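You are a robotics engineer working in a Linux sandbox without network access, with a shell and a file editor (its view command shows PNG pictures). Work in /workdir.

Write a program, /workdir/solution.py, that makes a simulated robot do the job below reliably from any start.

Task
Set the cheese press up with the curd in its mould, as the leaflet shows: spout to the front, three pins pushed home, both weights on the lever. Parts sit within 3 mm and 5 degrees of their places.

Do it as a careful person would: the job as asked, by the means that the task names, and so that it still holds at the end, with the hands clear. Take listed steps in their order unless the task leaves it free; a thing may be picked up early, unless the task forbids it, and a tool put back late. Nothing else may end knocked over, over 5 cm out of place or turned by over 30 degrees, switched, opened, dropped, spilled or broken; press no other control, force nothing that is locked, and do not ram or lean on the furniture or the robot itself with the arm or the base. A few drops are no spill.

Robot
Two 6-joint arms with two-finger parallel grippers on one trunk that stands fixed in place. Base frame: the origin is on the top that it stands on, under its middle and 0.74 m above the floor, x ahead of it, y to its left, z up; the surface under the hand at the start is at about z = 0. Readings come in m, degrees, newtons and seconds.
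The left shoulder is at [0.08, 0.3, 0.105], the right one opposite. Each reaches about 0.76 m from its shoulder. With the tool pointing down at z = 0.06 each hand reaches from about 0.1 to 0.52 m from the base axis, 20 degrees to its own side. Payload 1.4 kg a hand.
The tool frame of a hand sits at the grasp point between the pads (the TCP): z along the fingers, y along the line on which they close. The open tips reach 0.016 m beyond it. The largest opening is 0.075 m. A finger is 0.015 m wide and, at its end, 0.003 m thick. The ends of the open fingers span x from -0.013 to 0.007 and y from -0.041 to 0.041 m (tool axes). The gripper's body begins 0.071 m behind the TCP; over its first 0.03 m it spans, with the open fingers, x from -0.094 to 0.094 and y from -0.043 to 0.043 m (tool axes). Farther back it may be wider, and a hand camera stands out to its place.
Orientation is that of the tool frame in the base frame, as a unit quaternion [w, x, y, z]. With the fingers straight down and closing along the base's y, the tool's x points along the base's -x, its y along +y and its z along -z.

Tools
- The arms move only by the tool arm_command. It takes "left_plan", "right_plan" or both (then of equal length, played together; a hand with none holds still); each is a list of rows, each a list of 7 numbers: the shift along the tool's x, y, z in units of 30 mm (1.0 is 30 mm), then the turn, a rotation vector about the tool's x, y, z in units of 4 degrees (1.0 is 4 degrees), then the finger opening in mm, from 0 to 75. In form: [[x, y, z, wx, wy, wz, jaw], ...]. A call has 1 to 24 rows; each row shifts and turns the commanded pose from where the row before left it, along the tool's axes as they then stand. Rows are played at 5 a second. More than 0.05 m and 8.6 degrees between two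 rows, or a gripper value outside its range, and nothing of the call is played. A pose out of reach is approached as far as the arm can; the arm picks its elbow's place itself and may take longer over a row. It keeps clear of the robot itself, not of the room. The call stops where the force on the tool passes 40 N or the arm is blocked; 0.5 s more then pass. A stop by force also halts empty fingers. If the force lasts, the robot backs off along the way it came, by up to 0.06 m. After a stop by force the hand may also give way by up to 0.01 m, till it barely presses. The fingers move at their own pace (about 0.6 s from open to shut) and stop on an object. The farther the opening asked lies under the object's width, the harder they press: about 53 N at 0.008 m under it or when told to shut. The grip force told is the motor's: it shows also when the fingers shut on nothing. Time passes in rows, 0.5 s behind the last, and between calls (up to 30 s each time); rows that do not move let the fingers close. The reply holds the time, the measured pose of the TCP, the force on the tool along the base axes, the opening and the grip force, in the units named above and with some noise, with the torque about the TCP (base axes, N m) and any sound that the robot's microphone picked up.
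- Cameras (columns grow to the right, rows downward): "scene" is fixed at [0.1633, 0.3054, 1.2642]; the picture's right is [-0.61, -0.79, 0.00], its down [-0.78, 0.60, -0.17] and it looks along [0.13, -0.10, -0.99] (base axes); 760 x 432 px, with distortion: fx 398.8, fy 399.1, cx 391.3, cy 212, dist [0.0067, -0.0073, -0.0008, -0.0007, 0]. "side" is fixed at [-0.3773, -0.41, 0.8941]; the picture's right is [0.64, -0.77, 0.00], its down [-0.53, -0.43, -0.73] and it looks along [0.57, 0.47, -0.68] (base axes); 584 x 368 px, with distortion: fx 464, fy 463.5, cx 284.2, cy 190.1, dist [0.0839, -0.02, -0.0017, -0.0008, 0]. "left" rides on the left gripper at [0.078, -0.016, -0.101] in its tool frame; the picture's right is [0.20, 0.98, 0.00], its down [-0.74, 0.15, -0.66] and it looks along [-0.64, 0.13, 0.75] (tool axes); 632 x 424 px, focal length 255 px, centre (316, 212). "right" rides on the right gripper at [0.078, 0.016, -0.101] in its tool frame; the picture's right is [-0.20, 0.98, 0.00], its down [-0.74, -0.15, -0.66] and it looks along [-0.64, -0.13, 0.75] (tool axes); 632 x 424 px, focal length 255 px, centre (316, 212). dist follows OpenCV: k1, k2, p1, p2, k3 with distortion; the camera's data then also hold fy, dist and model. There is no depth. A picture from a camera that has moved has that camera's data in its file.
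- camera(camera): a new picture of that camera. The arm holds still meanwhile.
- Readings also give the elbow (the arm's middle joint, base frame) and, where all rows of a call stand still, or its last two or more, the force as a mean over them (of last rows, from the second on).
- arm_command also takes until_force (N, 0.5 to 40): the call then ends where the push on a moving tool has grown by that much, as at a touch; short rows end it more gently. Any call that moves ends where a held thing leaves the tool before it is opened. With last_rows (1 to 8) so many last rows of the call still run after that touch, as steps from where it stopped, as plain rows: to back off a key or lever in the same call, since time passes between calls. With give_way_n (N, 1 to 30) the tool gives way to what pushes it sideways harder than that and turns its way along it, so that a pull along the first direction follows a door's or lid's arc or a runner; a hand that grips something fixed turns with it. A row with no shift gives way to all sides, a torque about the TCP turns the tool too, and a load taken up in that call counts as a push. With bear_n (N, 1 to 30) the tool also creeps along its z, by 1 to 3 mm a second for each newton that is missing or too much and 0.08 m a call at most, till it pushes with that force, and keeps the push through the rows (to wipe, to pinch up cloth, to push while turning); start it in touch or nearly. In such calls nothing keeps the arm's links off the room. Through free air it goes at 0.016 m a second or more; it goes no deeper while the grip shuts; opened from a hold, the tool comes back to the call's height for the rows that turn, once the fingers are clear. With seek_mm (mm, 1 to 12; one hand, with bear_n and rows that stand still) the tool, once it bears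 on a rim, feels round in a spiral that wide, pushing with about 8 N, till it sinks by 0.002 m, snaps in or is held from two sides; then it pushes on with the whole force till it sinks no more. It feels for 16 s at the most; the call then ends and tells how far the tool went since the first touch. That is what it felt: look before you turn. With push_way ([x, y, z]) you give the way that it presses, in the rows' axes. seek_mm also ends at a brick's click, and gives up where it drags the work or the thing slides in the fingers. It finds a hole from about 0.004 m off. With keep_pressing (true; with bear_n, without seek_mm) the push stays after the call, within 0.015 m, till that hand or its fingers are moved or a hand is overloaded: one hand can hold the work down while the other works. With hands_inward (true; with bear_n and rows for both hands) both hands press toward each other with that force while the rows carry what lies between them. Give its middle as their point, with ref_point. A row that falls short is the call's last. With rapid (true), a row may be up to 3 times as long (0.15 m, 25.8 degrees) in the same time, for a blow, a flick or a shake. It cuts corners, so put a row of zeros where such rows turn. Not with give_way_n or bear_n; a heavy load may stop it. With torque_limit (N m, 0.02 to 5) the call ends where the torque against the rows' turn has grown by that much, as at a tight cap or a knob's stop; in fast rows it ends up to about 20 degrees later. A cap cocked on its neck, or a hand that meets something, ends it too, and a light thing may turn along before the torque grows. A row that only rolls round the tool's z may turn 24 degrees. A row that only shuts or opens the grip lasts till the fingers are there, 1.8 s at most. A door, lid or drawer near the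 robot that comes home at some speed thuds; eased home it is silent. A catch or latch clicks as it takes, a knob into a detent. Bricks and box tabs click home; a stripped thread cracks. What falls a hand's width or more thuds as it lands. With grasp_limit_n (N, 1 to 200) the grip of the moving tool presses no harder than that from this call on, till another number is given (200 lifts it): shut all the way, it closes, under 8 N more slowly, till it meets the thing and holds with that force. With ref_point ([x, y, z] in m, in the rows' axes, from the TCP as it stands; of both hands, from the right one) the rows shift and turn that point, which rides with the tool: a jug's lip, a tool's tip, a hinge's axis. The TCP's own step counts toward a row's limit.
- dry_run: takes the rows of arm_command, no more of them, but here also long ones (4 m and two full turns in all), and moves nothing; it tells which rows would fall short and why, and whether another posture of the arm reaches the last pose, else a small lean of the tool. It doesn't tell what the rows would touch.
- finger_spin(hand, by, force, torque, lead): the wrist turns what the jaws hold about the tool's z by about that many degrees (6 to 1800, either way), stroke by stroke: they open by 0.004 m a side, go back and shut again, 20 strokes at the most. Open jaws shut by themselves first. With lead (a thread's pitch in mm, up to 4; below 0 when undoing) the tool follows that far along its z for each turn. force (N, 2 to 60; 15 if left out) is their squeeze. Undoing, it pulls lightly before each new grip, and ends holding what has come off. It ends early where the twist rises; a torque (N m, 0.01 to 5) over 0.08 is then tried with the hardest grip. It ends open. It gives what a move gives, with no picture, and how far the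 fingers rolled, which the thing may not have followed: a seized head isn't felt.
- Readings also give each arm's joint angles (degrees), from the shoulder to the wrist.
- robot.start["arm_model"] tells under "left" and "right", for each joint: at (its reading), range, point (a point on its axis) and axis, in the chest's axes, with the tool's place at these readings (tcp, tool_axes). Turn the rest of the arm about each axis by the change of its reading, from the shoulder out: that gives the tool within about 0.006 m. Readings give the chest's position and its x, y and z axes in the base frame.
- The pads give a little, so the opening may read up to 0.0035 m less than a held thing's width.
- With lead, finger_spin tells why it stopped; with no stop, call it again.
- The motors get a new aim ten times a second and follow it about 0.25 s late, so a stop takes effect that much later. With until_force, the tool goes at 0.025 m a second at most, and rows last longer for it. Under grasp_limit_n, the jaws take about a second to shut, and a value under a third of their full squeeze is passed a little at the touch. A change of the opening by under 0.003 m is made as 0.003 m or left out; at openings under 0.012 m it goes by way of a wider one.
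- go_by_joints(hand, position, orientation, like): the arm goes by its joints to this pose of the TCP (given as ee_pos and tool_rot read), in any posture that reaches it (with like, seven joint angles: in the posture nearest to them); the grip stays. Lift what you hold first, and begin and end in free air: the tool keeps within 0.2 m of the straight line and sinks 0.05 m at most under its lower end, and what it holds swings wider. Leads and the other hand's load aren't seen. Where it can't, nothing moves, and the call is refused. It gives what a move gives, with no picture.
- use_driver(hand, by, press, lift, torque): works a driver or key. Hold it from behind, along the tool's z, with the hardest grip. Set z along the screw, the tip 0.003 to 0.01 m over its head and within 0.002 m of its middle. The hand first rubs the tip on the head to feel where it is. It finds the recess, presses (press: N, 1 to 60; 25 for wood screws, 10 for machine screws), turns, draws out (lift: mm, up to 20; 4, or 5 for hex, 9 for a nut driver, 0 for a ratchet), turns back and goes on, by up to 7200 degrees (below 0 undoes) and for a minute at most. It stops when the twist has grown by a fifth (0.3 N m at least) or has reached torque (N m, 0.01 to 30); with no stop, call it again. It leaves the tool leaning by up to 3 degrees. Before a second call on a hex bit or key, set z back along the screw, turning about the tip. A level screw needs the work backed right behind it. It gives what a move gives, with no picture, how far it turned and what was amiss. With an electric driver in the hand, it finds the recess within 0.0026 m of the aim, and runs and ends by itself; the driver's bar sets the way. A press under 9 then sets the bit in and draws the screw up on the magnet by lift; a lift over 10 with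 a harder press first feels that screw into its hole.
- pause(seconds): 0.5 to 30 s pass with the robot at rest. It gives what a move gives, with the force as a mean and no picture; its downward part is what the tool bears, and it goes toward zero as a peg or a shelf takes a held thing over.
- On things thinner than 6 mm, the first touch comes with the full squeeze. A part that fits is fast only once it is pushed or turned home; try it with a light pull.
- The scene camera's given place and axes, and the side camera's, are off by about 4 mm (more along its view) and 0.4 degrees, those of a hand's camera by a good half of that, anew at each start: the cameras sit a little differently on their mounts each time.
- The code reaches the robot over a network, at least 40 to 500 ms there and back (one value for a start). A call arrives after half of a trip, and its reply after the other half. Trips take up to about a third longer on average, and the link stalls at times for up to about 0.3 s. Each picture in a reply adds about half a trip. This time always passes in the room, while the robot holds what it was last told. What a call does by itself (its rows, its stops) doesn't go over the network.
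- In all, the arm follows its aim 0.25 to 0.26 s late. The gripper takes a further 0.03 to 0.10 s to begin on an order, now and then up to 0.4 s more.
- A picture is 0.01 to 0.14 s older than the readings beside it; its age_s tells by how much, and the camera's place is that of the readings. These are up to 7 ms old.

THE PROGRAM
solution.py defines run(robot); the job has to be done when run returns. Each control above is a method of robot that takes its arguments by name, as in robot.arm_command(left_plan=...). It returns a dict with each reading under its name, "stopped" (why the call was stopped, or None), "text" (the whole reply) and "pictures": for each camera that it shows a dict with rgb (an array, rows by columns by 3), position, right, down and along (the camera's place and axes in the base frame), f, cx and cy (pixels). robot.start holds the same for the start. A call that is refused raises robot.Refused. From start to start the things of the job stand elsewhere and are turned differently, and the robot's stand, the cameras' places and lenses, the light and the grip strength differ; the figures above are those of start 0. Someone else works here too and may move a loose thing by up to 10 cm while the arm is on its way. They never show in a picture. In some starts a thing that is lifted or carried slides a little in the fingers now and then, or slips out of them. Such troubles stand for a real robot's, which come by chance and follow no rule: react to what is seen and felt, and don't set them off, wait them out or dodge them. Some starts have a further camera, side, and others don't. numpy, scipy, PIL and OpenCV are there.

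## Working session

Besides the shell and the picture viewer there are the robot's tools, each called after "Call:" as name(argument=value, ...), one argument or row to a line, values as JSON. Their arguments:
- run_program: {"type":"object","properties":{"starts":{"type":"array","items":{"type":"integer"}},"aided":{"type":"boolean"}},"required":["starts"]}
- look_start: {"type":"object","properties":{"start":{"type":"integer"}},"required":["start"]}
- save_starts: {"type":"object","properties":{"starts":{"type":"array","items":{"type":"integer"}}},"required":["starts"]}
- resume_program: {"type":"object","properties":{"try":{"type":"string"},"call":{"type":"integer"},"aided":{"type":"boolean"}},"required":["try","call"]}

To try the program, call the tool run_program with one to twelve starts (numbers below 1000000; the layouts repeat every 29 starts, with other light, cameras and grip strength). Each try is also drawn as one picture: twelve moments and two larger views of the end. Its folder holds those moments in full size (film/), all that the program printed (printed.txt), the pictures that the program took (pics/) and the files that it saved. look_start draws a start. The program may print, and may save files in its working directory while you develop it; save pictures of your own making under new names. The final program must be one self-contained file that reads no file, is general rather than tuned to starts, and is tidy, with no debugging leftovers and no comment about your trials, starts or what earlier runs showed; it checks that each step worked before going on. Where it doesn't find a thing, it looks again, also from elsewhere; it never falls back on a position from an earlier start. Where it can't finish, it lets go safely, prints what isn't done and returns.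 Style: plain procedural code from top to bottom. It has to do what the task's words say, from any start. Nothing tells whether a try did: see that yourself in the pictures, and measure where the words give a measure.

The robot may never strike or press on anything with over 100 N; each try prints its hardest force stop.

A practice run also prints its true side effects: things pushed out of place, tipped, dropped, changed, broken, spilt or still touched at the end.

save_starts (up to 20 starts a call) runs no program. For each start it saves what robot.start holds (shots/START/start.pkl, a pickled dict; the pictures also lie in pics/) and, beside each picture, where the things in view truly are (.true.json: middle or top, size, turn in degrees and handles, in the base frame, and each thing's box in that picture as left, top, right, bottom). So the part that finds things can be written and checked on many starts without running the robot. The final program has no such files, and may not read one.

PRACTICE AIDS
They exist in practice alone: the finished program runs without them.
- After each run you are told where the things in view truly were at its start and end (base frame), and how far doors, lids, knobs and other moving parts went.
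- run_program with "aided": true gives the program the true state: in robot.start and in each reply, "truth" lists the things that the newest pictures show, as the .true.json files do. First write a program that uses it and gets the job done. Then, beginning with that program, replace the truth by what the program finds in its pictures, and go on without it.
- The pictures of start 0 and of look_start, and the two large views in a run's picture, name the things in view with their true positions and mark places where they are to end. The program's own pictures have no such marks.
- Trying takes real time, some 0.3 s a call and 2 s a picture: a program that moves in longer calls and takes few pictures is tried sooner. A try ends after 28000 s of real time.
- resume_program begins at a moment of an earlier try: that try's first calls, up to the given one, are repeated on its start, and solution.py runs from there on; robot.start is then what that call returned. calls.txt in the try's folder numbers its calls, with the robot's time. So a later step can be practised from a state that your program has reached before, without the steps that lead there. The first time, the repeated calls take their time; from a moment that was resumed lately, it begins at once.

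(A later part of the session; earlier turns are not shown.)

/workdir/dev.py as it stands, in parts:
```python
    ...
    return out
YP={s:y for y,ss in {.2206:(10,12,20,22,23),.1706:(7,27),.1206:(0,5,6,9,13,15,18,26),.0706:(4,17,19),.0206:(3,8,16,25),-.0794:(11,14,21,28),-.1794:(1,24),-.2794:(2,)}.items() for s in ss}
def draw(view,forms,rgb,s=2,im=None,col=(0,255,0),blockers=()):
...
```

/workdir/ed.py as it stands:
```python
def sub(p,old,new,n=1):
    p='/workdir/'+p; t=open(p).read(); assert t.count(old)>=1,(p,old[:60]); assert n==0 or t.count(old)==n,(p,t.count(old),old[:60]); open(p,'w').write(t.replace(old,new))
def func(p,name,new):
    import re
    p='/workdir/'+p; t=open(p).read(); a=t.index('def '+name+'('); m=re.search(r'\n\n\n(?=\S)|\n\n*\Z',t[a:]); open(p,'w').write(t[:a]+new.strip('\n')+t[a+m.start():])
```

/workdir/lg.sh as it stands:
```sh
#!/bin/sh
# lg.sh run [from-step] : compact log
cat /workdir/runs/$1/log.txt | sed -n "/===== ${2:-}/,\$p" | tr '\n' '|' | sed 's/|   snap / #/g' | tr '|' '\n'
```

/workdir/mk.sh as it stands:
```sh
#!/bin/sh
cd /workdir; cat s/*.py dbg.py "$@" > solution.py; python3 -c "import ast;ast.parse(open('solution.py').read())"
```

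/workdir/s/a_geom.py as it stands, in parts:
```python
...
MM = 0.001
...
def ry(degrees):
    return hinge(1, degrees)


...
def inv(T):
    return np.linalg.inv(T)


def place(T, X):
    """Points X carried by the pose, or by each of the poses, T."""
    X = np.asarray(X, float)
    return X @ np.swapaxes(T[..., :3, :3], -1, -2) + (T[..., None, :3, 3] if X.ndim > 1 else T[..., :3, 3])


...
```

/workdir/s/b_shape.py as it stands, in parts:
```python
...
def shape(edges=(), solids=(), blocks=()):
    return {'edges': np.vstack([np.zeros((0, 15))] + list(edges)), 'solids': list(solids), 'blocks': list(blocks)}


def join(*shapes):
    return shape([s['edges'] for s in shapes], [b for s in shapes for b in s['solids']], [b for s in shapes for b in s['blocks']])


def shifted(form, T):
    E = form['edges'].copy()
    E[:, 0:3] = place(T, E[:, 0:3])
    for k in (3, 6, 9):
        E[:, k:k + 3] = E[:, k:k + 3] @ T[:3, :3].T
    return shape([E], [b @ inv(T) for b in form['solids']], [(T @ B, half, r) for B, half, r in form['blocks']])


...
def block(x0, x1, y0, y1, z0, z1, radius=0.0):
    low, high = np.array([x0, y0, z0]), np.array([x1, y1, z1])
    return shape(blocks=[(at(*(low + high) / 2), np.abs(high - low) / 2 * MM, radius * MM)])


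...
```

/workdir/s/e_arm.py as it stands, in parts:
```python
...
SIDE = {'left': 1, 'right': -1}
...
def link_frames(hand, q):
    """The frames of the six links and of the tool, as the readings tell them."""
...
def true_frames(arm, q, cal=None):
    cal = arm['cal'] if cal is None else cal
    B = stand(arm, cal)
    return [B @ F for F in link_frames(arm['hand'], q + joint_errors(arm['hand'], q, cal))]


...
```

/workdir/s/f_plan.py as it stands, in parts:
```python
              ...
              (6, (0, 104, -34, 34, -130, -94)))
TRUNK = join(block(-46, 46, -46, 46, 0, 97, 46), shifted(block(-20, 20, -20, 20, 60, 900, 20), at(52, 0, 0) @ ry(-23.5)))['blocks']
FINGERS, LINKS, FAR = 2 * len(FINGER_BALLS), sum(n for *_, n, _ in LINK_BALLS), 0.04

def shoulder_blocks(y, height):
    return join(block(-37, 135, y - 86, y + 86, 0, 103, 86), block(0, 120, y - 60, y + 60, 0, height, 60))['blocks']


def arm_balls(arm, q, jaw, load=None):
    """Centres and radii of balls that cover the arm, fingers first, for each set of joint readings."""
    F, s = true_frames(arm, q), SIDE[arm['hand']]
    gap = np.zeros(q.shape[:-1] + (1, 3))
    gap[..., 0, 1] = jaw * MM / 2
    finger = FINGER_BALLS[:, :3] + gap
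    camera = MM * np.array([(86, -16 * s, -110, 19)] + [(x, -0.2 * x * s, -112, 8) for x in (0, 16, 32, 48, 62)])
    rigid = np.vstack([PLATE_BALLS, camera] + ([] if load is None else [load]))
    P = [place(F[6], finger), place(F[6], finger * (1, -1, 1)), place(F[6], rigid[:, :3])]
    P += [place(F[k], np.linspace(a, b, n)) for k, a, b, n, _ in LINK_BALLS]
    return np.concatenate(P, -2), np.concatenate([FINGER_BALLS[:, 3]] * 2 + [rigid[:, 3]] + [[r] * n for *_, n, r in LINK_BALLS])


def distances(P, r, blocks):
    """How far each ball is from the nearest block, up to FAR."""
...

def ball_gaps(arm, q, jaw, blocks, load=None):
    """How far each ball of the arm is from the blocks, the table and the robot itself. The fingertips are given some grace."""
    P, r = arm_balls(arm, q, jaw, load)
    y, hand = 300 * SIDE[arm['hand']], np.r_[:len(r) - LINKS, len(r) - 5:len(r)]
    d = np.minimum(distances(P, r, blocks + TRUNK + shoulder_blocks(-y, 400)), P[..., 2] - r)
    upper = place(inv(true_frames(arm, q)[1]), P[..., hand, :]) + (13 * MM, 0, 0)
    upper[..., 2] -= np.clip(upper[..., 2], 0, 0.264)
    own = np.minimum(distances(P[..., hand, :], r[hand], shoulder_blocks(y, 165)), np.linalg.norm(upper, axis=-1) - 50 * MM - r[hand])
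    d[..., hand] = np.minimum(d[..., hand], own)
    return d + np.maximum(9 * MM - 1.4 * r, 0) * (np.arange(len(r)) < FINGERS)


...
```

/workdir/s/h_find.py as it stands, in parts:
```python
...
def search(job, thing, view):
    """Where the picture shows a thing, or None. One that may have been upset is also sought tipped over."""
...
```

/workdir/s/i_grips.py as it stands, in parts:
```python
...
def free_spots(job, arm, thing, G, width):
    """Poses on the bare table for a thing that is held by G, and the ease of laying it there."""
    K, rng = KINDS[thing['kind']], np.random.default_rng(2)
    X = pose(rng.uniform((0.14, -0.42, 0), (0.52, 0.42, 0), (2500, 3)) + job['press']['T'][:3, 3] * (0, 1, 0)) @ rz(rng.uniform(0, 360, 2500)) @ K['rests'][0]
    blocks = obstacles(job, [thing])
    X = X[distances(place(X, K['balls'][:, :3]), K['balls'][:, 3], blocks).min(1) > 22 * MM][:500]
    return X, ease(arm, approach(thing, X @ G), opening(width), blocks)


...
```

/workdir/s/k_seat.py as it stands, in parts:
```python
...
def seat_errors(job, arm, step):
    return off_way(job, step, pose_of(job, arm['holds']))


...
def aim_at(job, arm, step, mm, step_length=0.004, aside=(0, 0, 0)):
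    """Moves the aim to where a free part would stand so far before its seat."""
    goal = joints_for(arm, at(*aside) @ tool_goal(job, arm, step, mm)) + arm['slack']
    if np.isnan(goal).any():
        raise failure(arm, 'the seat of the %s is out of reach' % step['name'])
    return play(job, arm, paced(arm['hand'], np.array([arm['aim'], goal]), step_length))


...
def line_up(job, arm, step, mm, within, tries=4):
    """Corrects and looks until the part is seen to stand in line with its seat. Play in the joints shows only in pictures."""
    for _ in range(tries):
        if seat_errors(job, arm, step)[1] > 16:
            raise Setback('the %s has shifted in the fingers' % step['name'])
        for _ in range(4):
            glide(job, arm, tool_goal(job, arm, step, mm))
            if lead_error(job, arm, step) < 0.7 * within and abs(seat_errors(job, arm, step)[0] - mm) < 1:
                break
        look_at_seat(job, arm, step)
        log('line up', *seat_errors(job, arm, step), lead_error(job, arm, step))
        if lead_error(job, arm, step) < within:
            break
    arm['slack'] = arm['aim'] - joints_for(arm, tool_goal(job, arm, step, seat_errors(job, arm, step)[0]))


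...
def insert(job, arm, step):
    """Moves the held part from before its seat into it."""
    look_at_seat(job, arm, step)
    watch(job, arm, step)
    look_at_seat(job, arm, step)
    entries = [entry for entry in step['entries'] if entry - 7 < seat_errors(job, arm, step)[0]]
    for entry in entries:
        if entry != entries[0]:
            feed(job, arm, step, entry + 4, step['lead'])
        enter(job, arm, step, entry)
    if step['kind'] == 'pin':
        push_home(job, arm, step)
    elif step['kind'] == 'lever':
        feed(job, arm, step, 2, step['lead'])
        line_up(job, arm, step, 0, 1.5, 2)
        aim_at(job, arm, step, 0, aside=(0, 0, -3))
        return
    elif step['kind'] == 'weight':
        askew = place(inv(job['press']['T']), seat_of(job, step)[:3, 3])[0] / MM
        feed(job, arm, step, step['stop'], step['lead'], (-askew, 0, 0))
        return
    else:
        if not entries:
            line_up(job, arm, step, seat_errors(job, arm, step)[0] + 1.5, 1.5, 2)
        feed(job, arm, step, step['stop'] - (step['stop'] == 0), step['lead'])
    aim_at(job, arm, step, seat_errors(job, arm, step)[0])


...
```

View /workdir/v/a.png

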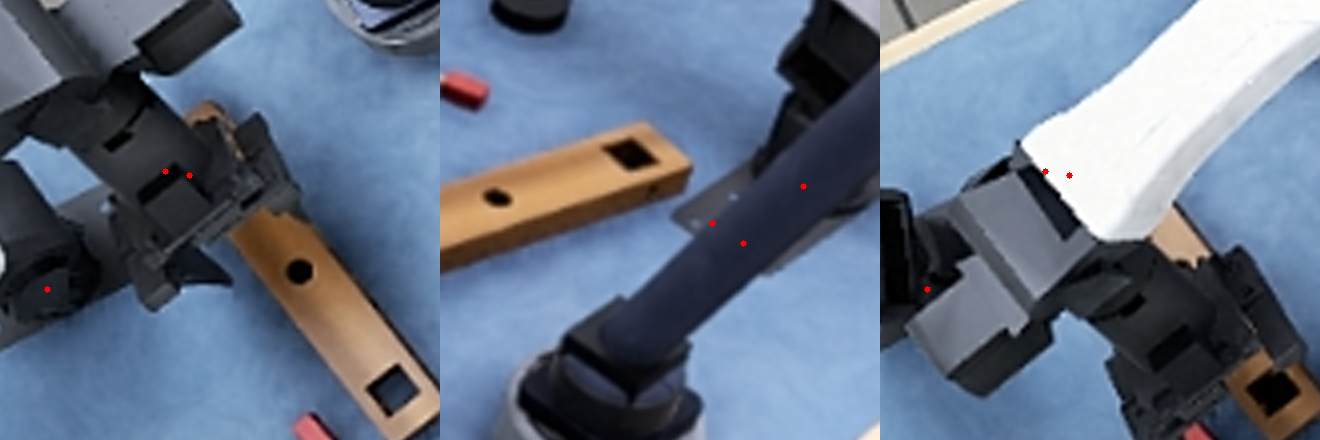

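```bash
cd /workdir; export OMP_NUM_THREADS=1; cat > /tmp/a.py <<'E'
exec(open('dev.py').read())
from scipy.optimize import least_squares
good,bad=pickle.load(open('/tmp/gb.pkl','rb'))
A={'hand':'left','cal':np.zeros(21),'shift':np.eye(4)}
B=np.array([(b[1]+b[3])/2 for b in bad if 'body' in b[2]]); G=np.array([q for h,q in good])[::3]
def prep(Q):
    P,r=arm_balls(A,Q,45); F=link_frames('left',Q)
    return P*1e3,r*1e3,place(inv(F[1]),P)*1e3
def bx(P,c,h):
    Q=np.abs(P-c)-h; return np.linalg.norm(np.maximum(Q,0),axis=-1)+np.minimum(Q.max(-1),0)
def D(p,X):
    P,r,U=X; own=np.r_[:len(r)-LINKS,len(r)-5:len(r)]
    foot=np.hypot(np.hypot(P[...,0]-p[0],P[...,1]),np.maximum(P[...,2]-p[2],0))-p[1]-r
    M=(P-(p[3],0,0))@ry(-p[4])[:3,:3]; mast=np.hypot(M[...,0],M[...,1])-p[5]-r
    S=lambda P,y: bx(P,np.array([60,y,0]),np.array([p[6],p[7],p[8]]))-p[9]
    W=U[:,own]-(p[11],0,0); W[...,2]-=np.clip(W[...,2],p[13],264); up=np.linalg.norm(W,axis=2)-p[12]-r[own]
    return np.stack([foot.min(1),mast.min(1),(S(P,-300)-r).min(1),(S(P[:,own],300)-r[own]).min(1),up.min(1)],1)
XB,XG=prep(B),prep(G)
p0=np.array([0,46,70,52,23,18,36,100,67,20,0,0,55,0.])
f=lambda p:np.r_[D(p,XB).min(1),np.minimum(D(p,XG).min(1),0),(p-p0)*0.1]
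p=least_squares(f,p0+0.1,loss='soft_l1',f_scale=4,x_scale=10).x
print(p); d=D(p,XB); 
for k in range(5): m=d.argmin(1)==k; print(k,m.sum(),np.percentile(d[m,k],[5,25,50,75,95]) if m.any() else '')
print(np.percentile(D(p,XG).min(1),[0.1,0.5,1,2,5]))
print(D(p,prep(np.array([[80,26.5,90.7,20.4,75,-19.5],[99.8,-30.1,150.0,57.9,132.3,88.2]]))))
E
python3 /tmp/a.py
```

```text
[ -1.56  47.76  77.7   53.77  23.66  15.65  45.03 128.55  78.81 -12.76  -0.     0.95  40.87 -32.31]
0 184 [-16.03  -4.52   1.47   6.65  12.66]
1 123 [-12.86  -4.54   0.46   6.81  15.8 ]
2 21 [-12.39 -10.19  -5.71   0.82   8.48]
3 45 [-12.54  -0.93   2.31   3.93   7.61]
4 104 [-13.44  -2.94  -0.03   3.79  14.36]
[-13.25  -7.78  -2.63   1.24   9.31]
[[ 91.98 102.25   1.77 240.27 209.72]
 [ 64.97  53.48 264.18  -3.67  22.19]]
```

```bash
cd /workdir; export OMP_NUM_THREADS=1; cat > /tmp/e.py <<'E'
from ed import *
func('s/f_plan.py','shoulder_blocks','''
def shoulder_blocks(y, height):
    return join(block(20, 100, y - 120, y + 120, 0, 72), block(0, 120, y - 60, y + 60, 0, height, 60))['blocks']
''')
sub('s/f_plan.py','''def arm_balls(arm, q, jaw, load=None):
    """Centres and radii of balls that cover the arm, fingers first, for each set of joint readings."""
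    F, s = true_frames(arm, q), SIDE[arm['hand']]
    gap = np.zeros(q.shape[:-1] + (1, 3))
''','''def arm_balls(arm, q, jaw, load=None, F=None):
    """Centres and radii of balls that cover the arm, fingers first, for each set of joint readings."""
    F, s = F or true_frames(arm, q), SIDE[arm['hand']]
    gap = np.zeros(q.shape[:-1] + (1, 3))
''')
func('s/f_plan.py','ball_gaps','''
def body_gaps(arm, q, jaw, load):
    """How far each ball of the arm is from the robot itself. The robot judges that by its readings, so this does too."""
    F = link_frames(arm['hand'], q)
    P, r = arm_balls(arm, q, jaw, load, F)
    y, hand = 300 * SIDE[arm['hand']], np.r_[:len(r) - LINKS, len(r) - 5:len(r)]
    d, upper = distances(P, r, TRUNK + shoulder_blocks(-y, 400)), place(inv(F[1]), P[..., hand, :])
    upper[..., 2] -= np.clip(upper[..., 2], -0.03, 0.264)
    own = np.minimum(distances(P[..., hand, :], r[hand], shoulder_blocks(y, 165)), np.linalg.norm(upper, axis=-1) - 44 * MM - r[hand])
    d[..., hand] = np.minimum(d[..., hand], own)
    return d


def ball_gaps(arm, q, jaw, blocks, load=None):
    """How far each ball of the arm is from the blocks, the table and the robot itself. The fingertips are given some grace."""
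    P, r = arm_balls(arm, q, jaw, load)
    d = np.minimum(distances(P, r, blocks), P[..., 2] - r) + np.maximum(9 * MM - 1.4 * r, 0) * (np.arange(len(r)) < FINGERS)
    return np.minimum(d, body_gaps(arm, q, jaw, load))
''')
sub('s/f_plan.py',"block(-46, 46, -46, 46, 0, 97, 46), shifted(block(-20, 20, -20, 20, 60, 900, 20)","block(-48, 48, -48, 48, 0, 100, 48), shifted(block(-18, 18, -18, 18, 60, 900, 18)")
sub('s/i_grips.py',"""    X = X[distances(place(X, K['balls'][:, :3]), K['balls'][:, 3], blocks).min(1) > 22 * MM][:500]
""","""    robot = TRUNK + shoulder_blocks(300, 165) + shoulder_blocks(-300, 165)
    P, r = place(X, K['balls'][:, :3]), K['balls'][:, 3]
    X = X[(distances(P, r, blocks).min(1) > 22 * MM) & (distances(P, r, robot).min(1) > 38 * MM)][:500]
""")
E
PYTHONPATH=. python3 /tmp/e.py; ./lg.sh 033_start18 'left pin' | head -9 | cut -c1-110;  ./lg.sh 033_start18 'lever$' | grep "^grip\|^SETB\|^ODD\|^shut\|^stop\|^in hand\|^line\|^entered\|^rele\|^seated\|^pivot\|^withd\|=====" | cut -c1-130 | head -40
```

```text
===== left pin
call 297
grip pin left 0.63 False 35.00 [-33.3 0.0 11.6]
travel right 28.00 7 79 0
travel left 28.00 8 39 0
found 0.02 2 [0.0 -3.1 -0.0 -0.0 -0.0 0.7] E[36.7 -1.9 -0.0 y4.7] #129
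SETBACK the pin is not where it was seen
search pin [0.0] 
search pin [26.2] [636.3 4.1 8.0]
===== lever
grip lever right 0.63 True 40.00 [7.1 -121.1 38.4]
grip lever right 0.62 False 40.00 [-7.1 -121.1 38.4]
shut 6.70 58.00 [0.1 0.3 0.2 -0.0 -0.1 0.1]
in hand 0.90 133 6.70 [-0.4 -0.7 -0.4 0.0 -0.1 -0.0] E[-5.3 -18.8 -2.0 y-0.8] #224
in hand 0.93 140 6.70 [-0.1 -0.1 0.1 -0.0 0.3 -0.0] E[-3.3 -16.4 0.2 y-0.2] #225
in hand 0.92 312 6.70 [0.1 0.1 -0.3 0.2 0.2 0.1] E[-3.2 -16.8 0.2 y-0.4] #226 #227
in hand 0.92 308 6.70 [-0.2 -0.1 0.3 0.0 0.2 0.1] E[-2.3 -16.7 0.5 y-0.4] #228 #229
line up 35.93 0.57 0.31
in hand 0.92 308 6.70 [-0.1 -0.0 0.1 -0.1 0.1 -0.1] E[-2.3 -16.2 0.2 y-0.4] #230 #231
entered 25.37 0.72
in hand 0.91 307 6.70 [0.1 -0.1 -0.1 -0.1 -0.1 -0.1] E[-2.3 -15.9 0.7 y-0.3] #232 #233
line up 0.20 1.08 0.36
in hand 0.93 314 6.70 [0.1 0.1 -0.2 0.2 -0.1 -0.0] E[-2.3 -16.3 0.6 y-0.4] #234 #235
release -1.44 3.01
withdraw 1 [12.2 12.4 15.4 22.5]
seated lever [104.4] 1.99 0.35 E[-2.9 -15.9 0.5 y-0.4] #236 #237
===== lever pin
grip pin right -1.23 False 29.39 [-23.2 5.6 13.8]
shut 15.10 57.80 [0.6 1.1 -0.1 0.3 -0.2 -0.1]
in hand 0.73 80 14.90 [-1.5 -0.5 -3.3 -0.2 -0.0 -0.7] E[-4.9 -13.9 -1.6 y0.6] #239
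stop -1.00 0.67 False
in hand 0.82 84 14.90 [0.0 -0.4 -0.4 0.5 0.0 0.3] E[-4.2 -16.5 -1.9 y-0.4] #240
withdraw 0 [12.2 12.8 17.7 30.4]
grip pin left 0.65 False 30.00 [-32.5 0.0 11.9]
shut 14.90 58.00 [0.1 -0.9 1.5 0.2 -0.0 0.1]
in hand 0.86 67 14.90 [0.3 0.7 0.4 -0.0 0.1 0.4] E[-3.6 -17.0 -0.8 y0.1] #242
in hand 0.83 63 14.90 [0.6 0.0 -0.8 -0.0 0.0 -0.2] E[-1.4 -14.8 0.1 y-0.5] #243
pivot 0.97 101 2.39
SETBACK the lever has shifted in its fork
in hand 0.78 61 14.90 [-0.1 0.0 -0.1 -0.0 0.1 0.0] E[-1.4 -15.7 0.4 y-0.5] #244
in hand 0.85 66 14.90 [-0.4 0.2 0.7 -0.0 -0.1 0.0] E[-0.1 -13.8 0.8 y0.3] #245
ODD call 543 left 1.40 0.48 [16.6 -29.1 151.9 36.3 111.8 40.9] left joints allow a turn about the tool's z of: [30.0, -80.0] stopp
withdraw 0 [11.3 11.9 16.8 28.9]
grip lever right 0.86 False 50.00 [-0.0 -53.4 18.6]
shut 13.20 58.10 [0.3 -0.2 0.3 -0.2 -0.2 -0.3]
in hand 0.74 128 13.20 [-1.6 -0.3 2.0 0.4 -0.3 0.1] E[-3.1 -17.3 1.1 y0.5] #247
in hand 0.76 131 13.20 [-0.0 0.0 -0.0 0.0 -0.0 -0.0] E[-3.1 -17.4 1.2 y0.5] #248
in hand 0.69 244 13.20 [0.7 -0.1 -0.8 0.2 0.3 -0.2] E[-3.1 -18.6 0.8 y-0.5] #249 #250
in hand 0.76 264 13.20 [-0.1 -0.7 1.5 0.8 0.4 0.1] E[-0.8 -17.9 -0.4 y-1.0] #251 #252
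```

```bash
cd /workdir; export OMP_NUM_THREADS=1; cat > /tmp/e.py <<'E'
from ed import *
sub('s/k_seat.py',"""        line_up(job, arm, step, 0, 1.5, 2)
        aim_at(job, arm, step, 0, aside=(0, 0, -3))
        return
""","""        for _ in range(4):
            line_up(job, arm, step, 0, 1.5, 2)
            aim_at(job, arm, step, 0, aside=(0, 0, -3))
            if abs(seat_errors(job, arm, step)[0]) < 0.8:
                break
        return
""")
E
PYTHONPATH=. python3 /tmp/e.py; (python3 p3.py $(seq 0 14) > /tmp/p3a.txt 2>&1 &) ; python3 p3.py $(seq 15 28) > /tmp/p3b.txt 2>&1; sleep 15; cat /tmp/p3a.txt /tmp/p3b.txt | python3 -c "
import sys,re
for l in sys.stdin: print(l.split(':')[0],[m for m in re.findall(r'\w+ (?:[lr]-?[\d.]+\S*|NONE)',l) if 'NONE' in m or 'AIR' in m or float(re.search(r'-?\d\.\d',m).group())<0.35])" | grep -v '\[\]'; ./mk.sh
```

```text
1 yp-0.18 ['beam r0.2', 'pin r0.1']
2 yp-0.28 ['beam r0.4*AIR']
6 yp0.12 ['beam l0.2']
10 yp0.22 ['beam r0.1', 'leve r0.3']
11 yp-0.08 ['pin r-0.0']
12 yp0.22 ['beam r0.1', 'leve r0.3']
13 yp0.12 ['pin l0.1']
14 yp-0.08 ['leve r0.2']
16 yp0.02 ['beam l0.2', 'pin l0.1']
17 yp0.07 ['pin l0.1']
18 yp0.12 ['pin r0.1*TAB']
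19 yp0.07 ['pin l0.1']
20 yp0.22 ['beam r0.7*AIR']
21 yp-0.08 ['pin r-0.0']
22 yp0.22 ['beam r0.1', 'leve r0.3']
23 yp0.22 ['beam r0.1', 'pin l0.1']
24 yp-0.18 ['beam r0.2']
26 yp0.12 ['beam l0.3']
27 yp0.17 ['beam l0.3']
```

Call:
run_program(
  starts=[2,20,12,24],
  aided=true,
)

```text
start 2: the program ran to its end; ended at 872 s after 282 calls; force stops 0; side effects: none; picture: runs/034_start2/film.png
truly, at the start (base frame, m): steel whey tray middle [0.298, 0.083, 0.009], turned -80.0 degrees; white cheese mould middle [0.198, -0.152, 0.039], turned -109.0 degrees; fresh curd middle [0.411, -0.068, 0.035], turned -93.0 degrees; green follower middle [0.047, -0.116, 0.017], turned -179.0 degrees; oak cross beam middle [0.25, -0.468, 0.012], turned -91.0 degrees; red press pin middle [0.415, -0.48, 0.008], turned -62.0 degrees; red press pin middle [0.354, -0.535, 0.008], turned -88.0 degrees; red press pin middle [0.425, -0.588, 0.008], turned -73.0 degrees; beech plunger middle [0.181, -0.435, 0.037], turned -28.0 degrees; ash lever middle [0.543, -0.541, 0.028], turned -92.0 degrees; iron press weight middle [0.174, -0.634, 0.009], turned -122.0 degrees; iron press weight middle [0.32, -0.665, 0.009], turned 0.0 degrees; plunger stand middle [0.233, -0.265, 0.013], turned -90.0 degrees; cheese press leaflet middle [0.621, 0.005, 0.133], turned -100.0 degrees; curd stand middle [0.411, -0.068, 0.003], turned -93.0 degrees
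truly, at the end (base frame, m): steel whey tray middle [0.344, -0.28, 0.031], turned -90.0 degrees; white cheese mould middle [0.259, -0.208, 0.044], turned -137.0 degrees; fresh curd middle [0.411, -0.068, 0.035], turned -93.0 degrees; green follower middle [0.047, -0.116, 0.017], turned -179.0 degrees; oak cross beam middle [0.25, -0.468, 0.012], turned -91.0 degrees; red press pin middle [0.415, -0.48, 0.008], turned -62.0 degrees; red press pin middle [0.354, -0.535, 0.008], turned -88.0 degrees; red press pin middle [0.425, -0.588, 0.008], turned -73.0 degrees; beech plunger middle [0.181, -0.435, 0.037], turned -28.0 degrees; ash lever middle [0.543, -0.541, 0.028], turned -92.0 degrees; iron press weight middle [0.174, -0.634, 0.009], turned -122.0 degrees; iron press weight middle [0.32, -0.665, 0.009], turned 0.0 degrees
tray, try 1: no free way for the right arm
tray, try 2: no free way for the right arm
mould, try 1: the right arm was stopped: stopped in row 6 (right hand): the held thing left the tool; the commanded pose is now the measured one
mould, try 2: the mould is not where it was seen
mould, try 3: the mould is nowhere to be seen
mould, try 4: no grip on the mould
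mould, try 5: the mould is not where it was seen
mould, try 6: the mould is not where it was seen
mould, try 7: the mould is not where it was seen
mould, try 8: the mould is not where it was seen
mould, try 9: the mould is nowhere to be seen
Stopped: the mould could not be set.
Not done: mould, curd, follower, beam, left pin, right pin, plunger, lever, lever pin, first weight, second weight.

start 20: the program ran to its end; ended at 1908 s after 1040 calls; force stops 0; side effects: none; picture: runs/034_start20/film.png
truly, at the start (base frame, m): steel whey tray middle [0.185, 0.618, 0.009], turned 35.0 degrees; white cheese mould middle [0.215, 0.379, 0.039], turned -68.0 degrees; fresh curd middle [0.414, 0.43, 0.035], turned 27.0 degrees; green follower middle [0.496, 0.211, 0.017], turned 4.0 degrees; oak cross beam middle [0.111, 0.038, 0.012], turned 89.0 degrees; red press pin middle [0.286, 0.046, 0.008], turned -82.0 degrees; red press pin middle [0.268, -0.024, 0.008], turned -115.0 degrees; red press pin middle [0.335, -0.074, 0.008], turned -85.0 degrees; beech plunger middle [0.153, 0.23, 0.037], turned -99.0 degrees; ash lever middle [0.446, -0.094, 0.028], turned -82.0 degrees; iron press weight middle [0.173, -0.187, 0.009], turned -60.0 degrees; iron press weight middle [0.29, -0.174, 0.009], turned -54.0 degrees; curd stand middle [0.397, 0.451, 0.003], turned -82.0 degrees; plunger stand middle [0.233, 0.235, 0.013], turned -90.0 degrees; cheese press leaflet middle [0.577, 0.55, 0.133], turned -87.0 degrees
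truly, at the end (base frame, m): steel whey tray middle [0.344, 0.22, 0.031], turned -91.0 degrees; white cheese mould middle [0.358, 0.22, 0.065], turned -136.0 degrees; fresh curd middle [0.359, 0.22, 0.055], turned -2.0 degrees; green follower middle [0.357, 0.22, 0.101], turned 27.0 degrees; oak cross beam middle [0.359, 0.219, 0.152], turned -90.0 degrees; red press pin middle [0.356, 0.32, 0.206], turned -90.0 degrees; red press pin middle [0.346, 0.12, 0.152], turned -90.0 degrees; red press pin middle [0.346, 0.32, 0.152], turned -90.0 degrees; beech plunger middle [0.358, 0.219, 0.154], turned -143.0 degrees; ash lever middle [0.358, 0.205, 0.218], turned -90.0 degrees; iron press weight middle [0.357, 0.083, 0.212], turned -32.0 degrees; iron press weight middle [0.357, 0.083, 0.229], turned -30.0 degrees; separator disc middle [0.163, -0.776, 0.013], turned -90.0 degrees; separator disc middle [0.255, -0.776, 0.013], turned -90.0 degrees; separator disc middle [0.163, -0.869, 0.013], turned -90.0 degrees; separator disc middle [0.255, -0.869, 0.013], turned -90.0 degrees
lever, try 1: the lever does not go in
lever, try 2: the seat of the lever is out of reach
The cheese press is set up.

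start 12: the program ran to its end; ended at 2168 s after 1110 calls; force stops 0; side effects: none; picture: runs/034_start12/film.png
truly, at the start (base frame, m): steel whey tray middle [0.164, 0.592, 0.009], turned -154.0 degrees; white cheese mould middle [0.241, 0.429, 0.039], turned -104.0 degrees; fresh curd middle [0.386, 0.463, 0.035], turned -41.0 degrees; green follower middle [0.476, 0.108, 0.017], turned 99.0 degrees; oak cross beam middle [0.223, 0.018, 0.012], turned -98.0 degrees; red press pin middle [0.45, -0.007, 0.008], turned -114.0 degrees; red press pin middle [0.326, 0.037, 0.008], turned -76.0 degrees; red press pin middle [0.331, -0.083, 0.008], turned -73.0 degrees; beech plunger middle [0.149, 0.187, 0.037], turned -174.0 degrees; ash lever middle [0.588, -0.038, 0.028], turned -80.0 degrees; iron press weight middle [0.258, -0.188, 0.009], turned -71.0 degrees; iron press weight middle [0.376, -0.17, 0.009], turned -23.0 degrees; plunger stand middle [0.233, 0.235, 0.013], turned -90.0 degrees; curd stand middle [0.37, 0.491, 0.003], turned -87.0 degrees; cheese press leaflet middle [0.594, 0.609, 0.133], turned -79.0 degrees
truly, at the end (base frame, m): steel whey tray middle [0.346, 0.22, 0.031], turned -90.0 degrees; white cheese mould middle [0.359, 0.22, 0.065], turned -157.0 degrees; fresh curd middle [0.36, 0.221, 0.055], turned -67.0 degrees; green follower middle [0.359, 0.22, 0.101], turned 72.0 degrees; oak cross beam middle [0.359, 0.22, 0.152], turned -90.0 degrees; red press pin middle [0.345, 0.32, 0.152], turned -90.0 degrees; red press pin middle [0.29, 0.402, 0.008], turned -47.0 degrees; red press pin middle [0.346, 0.12, 0.152], turned -89.0 degrees; beech plunger middle [0.359, 0.221, 0.155], turned -169.0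 degrees; ash lever middle [0.357, 0.206, 0.219], turned -90.0 degrees; iron press weight middle [0.258, -0.188, 0.009], turned -71.0 degrees; iron press weight middle [0.376, -0.17, 0.009], turned -23.0 degrees; separator disc middle [0.163, -0.776, 0.013], turned -90.0 degrees; separator disc middle [0.255, -0.776, 0.013], turned -90.0 degrees; separator disc middle [0.163, -0.869, 0.013], turned -90.0 degrees; separator disc middle [0.255, -0.869, 0.013], turned -90.0 degrees
tray, try 1: the tray is not where it was seen
The mould has come out of its seat.
lever pin, try 1: the lever has shifted in its fork
lever pin, try 2: the lever has shifted in its fork
lever pin, try 3: the lever has shifted in its fork
lever pin, try 4: the lever has shifted in its fork
lever pin, try 5: the lever has shifted in its fork
lever pin, try 6: the lever has shifted in its fork
lever pin, try 7: the lever has shifted in its fork
lever pin, try 8: the lever has shifted in its fork
lever pin, try 9: the lever has shifted in its fork
Stopped: the lever pin could not be set.
Not done: lever, lever pin, first weight, second weight.

start 24: the program ran to its end; ended at 1514 s after 775 calls; force stops 1, the hardest at 41 N; side effects: none; picture: runs/034_start24/film.png
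truly, at the start (base frame, m): steel whey tray middle [0.25, 0.055, 0.009], turned -163.0 degrees; white cheese mould middle [0.308, -0.079, 0.039], turned -90.0 degrees; fresh curd middle [0.404, -0.037, 0.035], turned -83.0 degrees; green follower middle [0.25, -0.482, 0.017], turned -113.0 degrees; oak cross beam middle [0.101, -0.555, 0.012], turned 114.0 degrees; red press pin middle [0.438, -0.471, 0.008], turned -59.0 degrees; red press pin middle [0.452, -0.559, 0.008], turned -113.0 degrees; red press pin middle [0.266, -0.572, 0.008], turned -115.0 degrees; beech plunger middle [0.193, -0.139, 0.037], turned -29.0 degrees; ash lever middle [0.569, -0.549, 0.028], turned -81.0 degrees; iron press weight middle [0.267, -0.647, 0.009], turned -88.0 degrees; iron press weight middle [0.369, -0.641, 0.009], turned -105.0 degrees; cheese press leaflet middle [0.591, 0.1, 0.133], turned -83.0 degrees; curd stand middle [0.404, -0.037, 0.003], turned -83.0 degrees; plunger stand middle [0.222, -0.173, 0.013], turned -123.0 degrees
truly, at the end (base frame, m): steel whey tray middle [0.345, -0.279, 0.031], turned -91.0 degrees; white cheese mould middle [0.358, -0.279, 0.065], turned -139.0 degrees; fresh curd middle [0.358, -0.28, 0.055], turned -125.0 degrees; green follower middle [0.357, -0.279, 0.101], turned -67.0 degrees; oak cross beam middle [0.359, -0.28, 0.152], turned 90.0 degrees; red press pin middle [0.346, -0.38, 0.152], turned -90.0 degrees; red press pin middle [0.346, -0.18, 0.152], turned -90.0 degrees; red press pin middle [0.356, -0.18, 0.206], turned 90.0 degrees; beech plunger middle [0.359, -0.28, 0.154], turned -63.0 degrees; ash lever middle [0.358, -0.295, 0.218], turned -90.0 degrees; iron press weight middle [0.358, -0.416, 0.212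], turned -67.0 degrees; iron press weight middle [0.358, -0.417, 0.229], turned -56.0 degrees
lever pin, try 1: the right arm was stopped: stopped in row 20 (right hand): the held thing left the tool; the commanded pose is now the measured one
lever pin, try 2: no free way for the left arm
lever pin, try 3: no free way for the left arm
lever pin, try 4: no free way for the left arm
The cheese press is set up.
```

```bash
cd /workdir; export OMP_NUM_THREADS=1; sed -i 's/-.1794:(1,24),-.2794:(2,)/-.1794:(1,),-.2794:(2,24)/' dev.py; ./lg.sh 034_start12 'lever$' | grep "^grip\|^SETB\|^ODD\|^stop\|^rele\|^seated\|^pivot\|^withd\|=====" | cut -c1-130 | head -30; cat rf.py
```

```text
===== lever
grip lever right 0.42 False 50.00 [-8.4 -121.1 37.1]
release -0.54 2.78
withdraw 197 [12.5 13.7 19.6 30.5]
seated lever [110.6] 1.30 0.93 E[4.6 2.7 0.5 y-0.4] #295 #296
===== lever pin
grip pin left 0.58 False 25.00 [-31.6 0.0 12.0]
pivot 0.98 105 -9.19
SETBACK the lever has shifted in its fork
ODD call 613 left 2.25 0.45 [-19.9 -19.9 145.9 29.7 99.0 25.6] left joints allow a turn about the tool's z of: [160.0, -90.0] stop
withdraw 0 [12.5 13.3 17.5 24.8]
grip lever left 0.62 False 40.00 [-7.1 -121.1 38.4]
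release 0.55 3.49
withdraw 197 [12.1 14.2 21.3 32.7]
seated lever [103.5] 1.34 0.59 E[5.2 2.7 0.5 y0.2] #311 #312
grip pin left 0.65 False 25.00 [-31.6 0.0 12.0]
pivot 0.97 112 -1.06
pivot 0.95 221 -1.25
pivot 0.94 203 -2.01
SETBACK the lever has shifted in its fork
ODD call 679 left 1.93 0.69 [-19.7 -20.8 146.6 28.9 99.2 25.2] left joints allow a turn about the tool's z of: [160.0, -100.0] sto
withdraw 0 [12.6 13.3 17.4 25.1]
grip lever left 0.63 False 40.00 [-7.1 -121.1 38.4]
release 0.04 3.45
withdraw 1 [12.6 13.0 16.2 23.2]
seated lever [110.8] 0.91 0.69 E[3.8 2.5 0.6 y0.0] #331 #332
grip pin left 0.65 False 25.00 [-31.6 0.0 12.0]
pivot 0.91 90 0.31
pivot 0.93 223 -2.15
SETBACK the lever has shifted in its fork
# rf.py run : failed routes
exec(open('dev.py').read())
R=loadall(f'runs/{sys.argv[1]}/route.pkl'); seen=set()
for c,job,h,goal,p in R:
    if p is None and (h,tuple(goal.round(-1))) not in seen:
        seen.add((h,tuple(goal.round(-1))))
        arm=job['arms'][h]; ends=np.array([arm['q'],goal]); g=ball_gaps(arm,ends,*surroundings(job,arm)); g2=ball_gaps(arm,ends,75,arm_blocks(other(job,arm)))
        print(c,h,arm['q'].round(),goal.round(),'gap',(g.min(1)*1e3).round(),g.argmin(1)-g.shape[1],'arm',(g2.min(1)*1e3).round(),bool(arm['holds']),other(job,arm)['q'].round())
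```

```bash
cd /workdir && wc -l s/*.py dbg.py && cat mk.sh sm.sh lg.sh && ls | head -80
```

```text
    95 s/a_geom.py
   115 s/b_shape.py
   138 s/c_parts.py
   172 s/d_vision.py
   112 s/e_arm.py
   192 s/f_plan.py
   275 s/g_move.py
   217 s/h_find.py
   189 s/i_grips.py
   196 s/j_hands.py
   257 s/k_seat.py
   192 s/m_run.py
    50 dbg.py
  2200 total
#!/bin/sh
cd /workdir; cat s/*.py dbg.py "$@" > solution.py; python3 -c "import ast;ast.parse(open('solution.py').read())"
#!/bin/sh
# sm.sh run : one-line-per-event summary of each try
for d in /workdir/runs/$1*; do echo "## $(basename $d) calls $(wc -l < $d/calls.txt)"; awk '/^=====/{s=$2" "$3} /^SETBACK|^ODD|^SOUND|^gone/{print "  ["s"] " substr($0,1,150)} /^felt/{f++} /^entered/{e++} /^stop /{st=st" "s} END{print "  entered",e,"felt",f,"stops:",st}' $d/log.txt | uniq -c | head -${2:-14}; tail -1 $d/printed.txt | cut -c1-200; done
#!/bin/sh
# lg.sh run [from-step] : compact log
cat /workdir/runs/$1/log.txt | sed -n "/===== ${2:-}/,\$p" | tr '\n' '|' | sed 's/|   snap / #/g' | tr '|' '\n'
ba.pkl
ba.py
c1.py
c2.py
dbg.py
dev.py
e1.py
e2.py
ed.py
fit.py
g1.py
g10.py
g11.py
g12.py
g13.py
g14.py
g2.py
g3.py
g4.py
g5.py
g6.py
g7.py
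g8.py
g9.py
gh.py
kin.py
lg.sh
mk.sh
models.py
mont.py
o1.txt
o2.txt
old
p1.py
p2.py
p3.py
p4.py
params.json
pics
res.sh
rf.py
runs
s
shots
show.py
sm.sh
solution.py
src
start0
t1.py
t10.py
t11.py
t12.py
t2.py
t3.py
t4.py
t5.py
t6.py
t7.py
t8.py
t9.py
up.py
v
vs.py
wr.py
x0.py
x1.py
```

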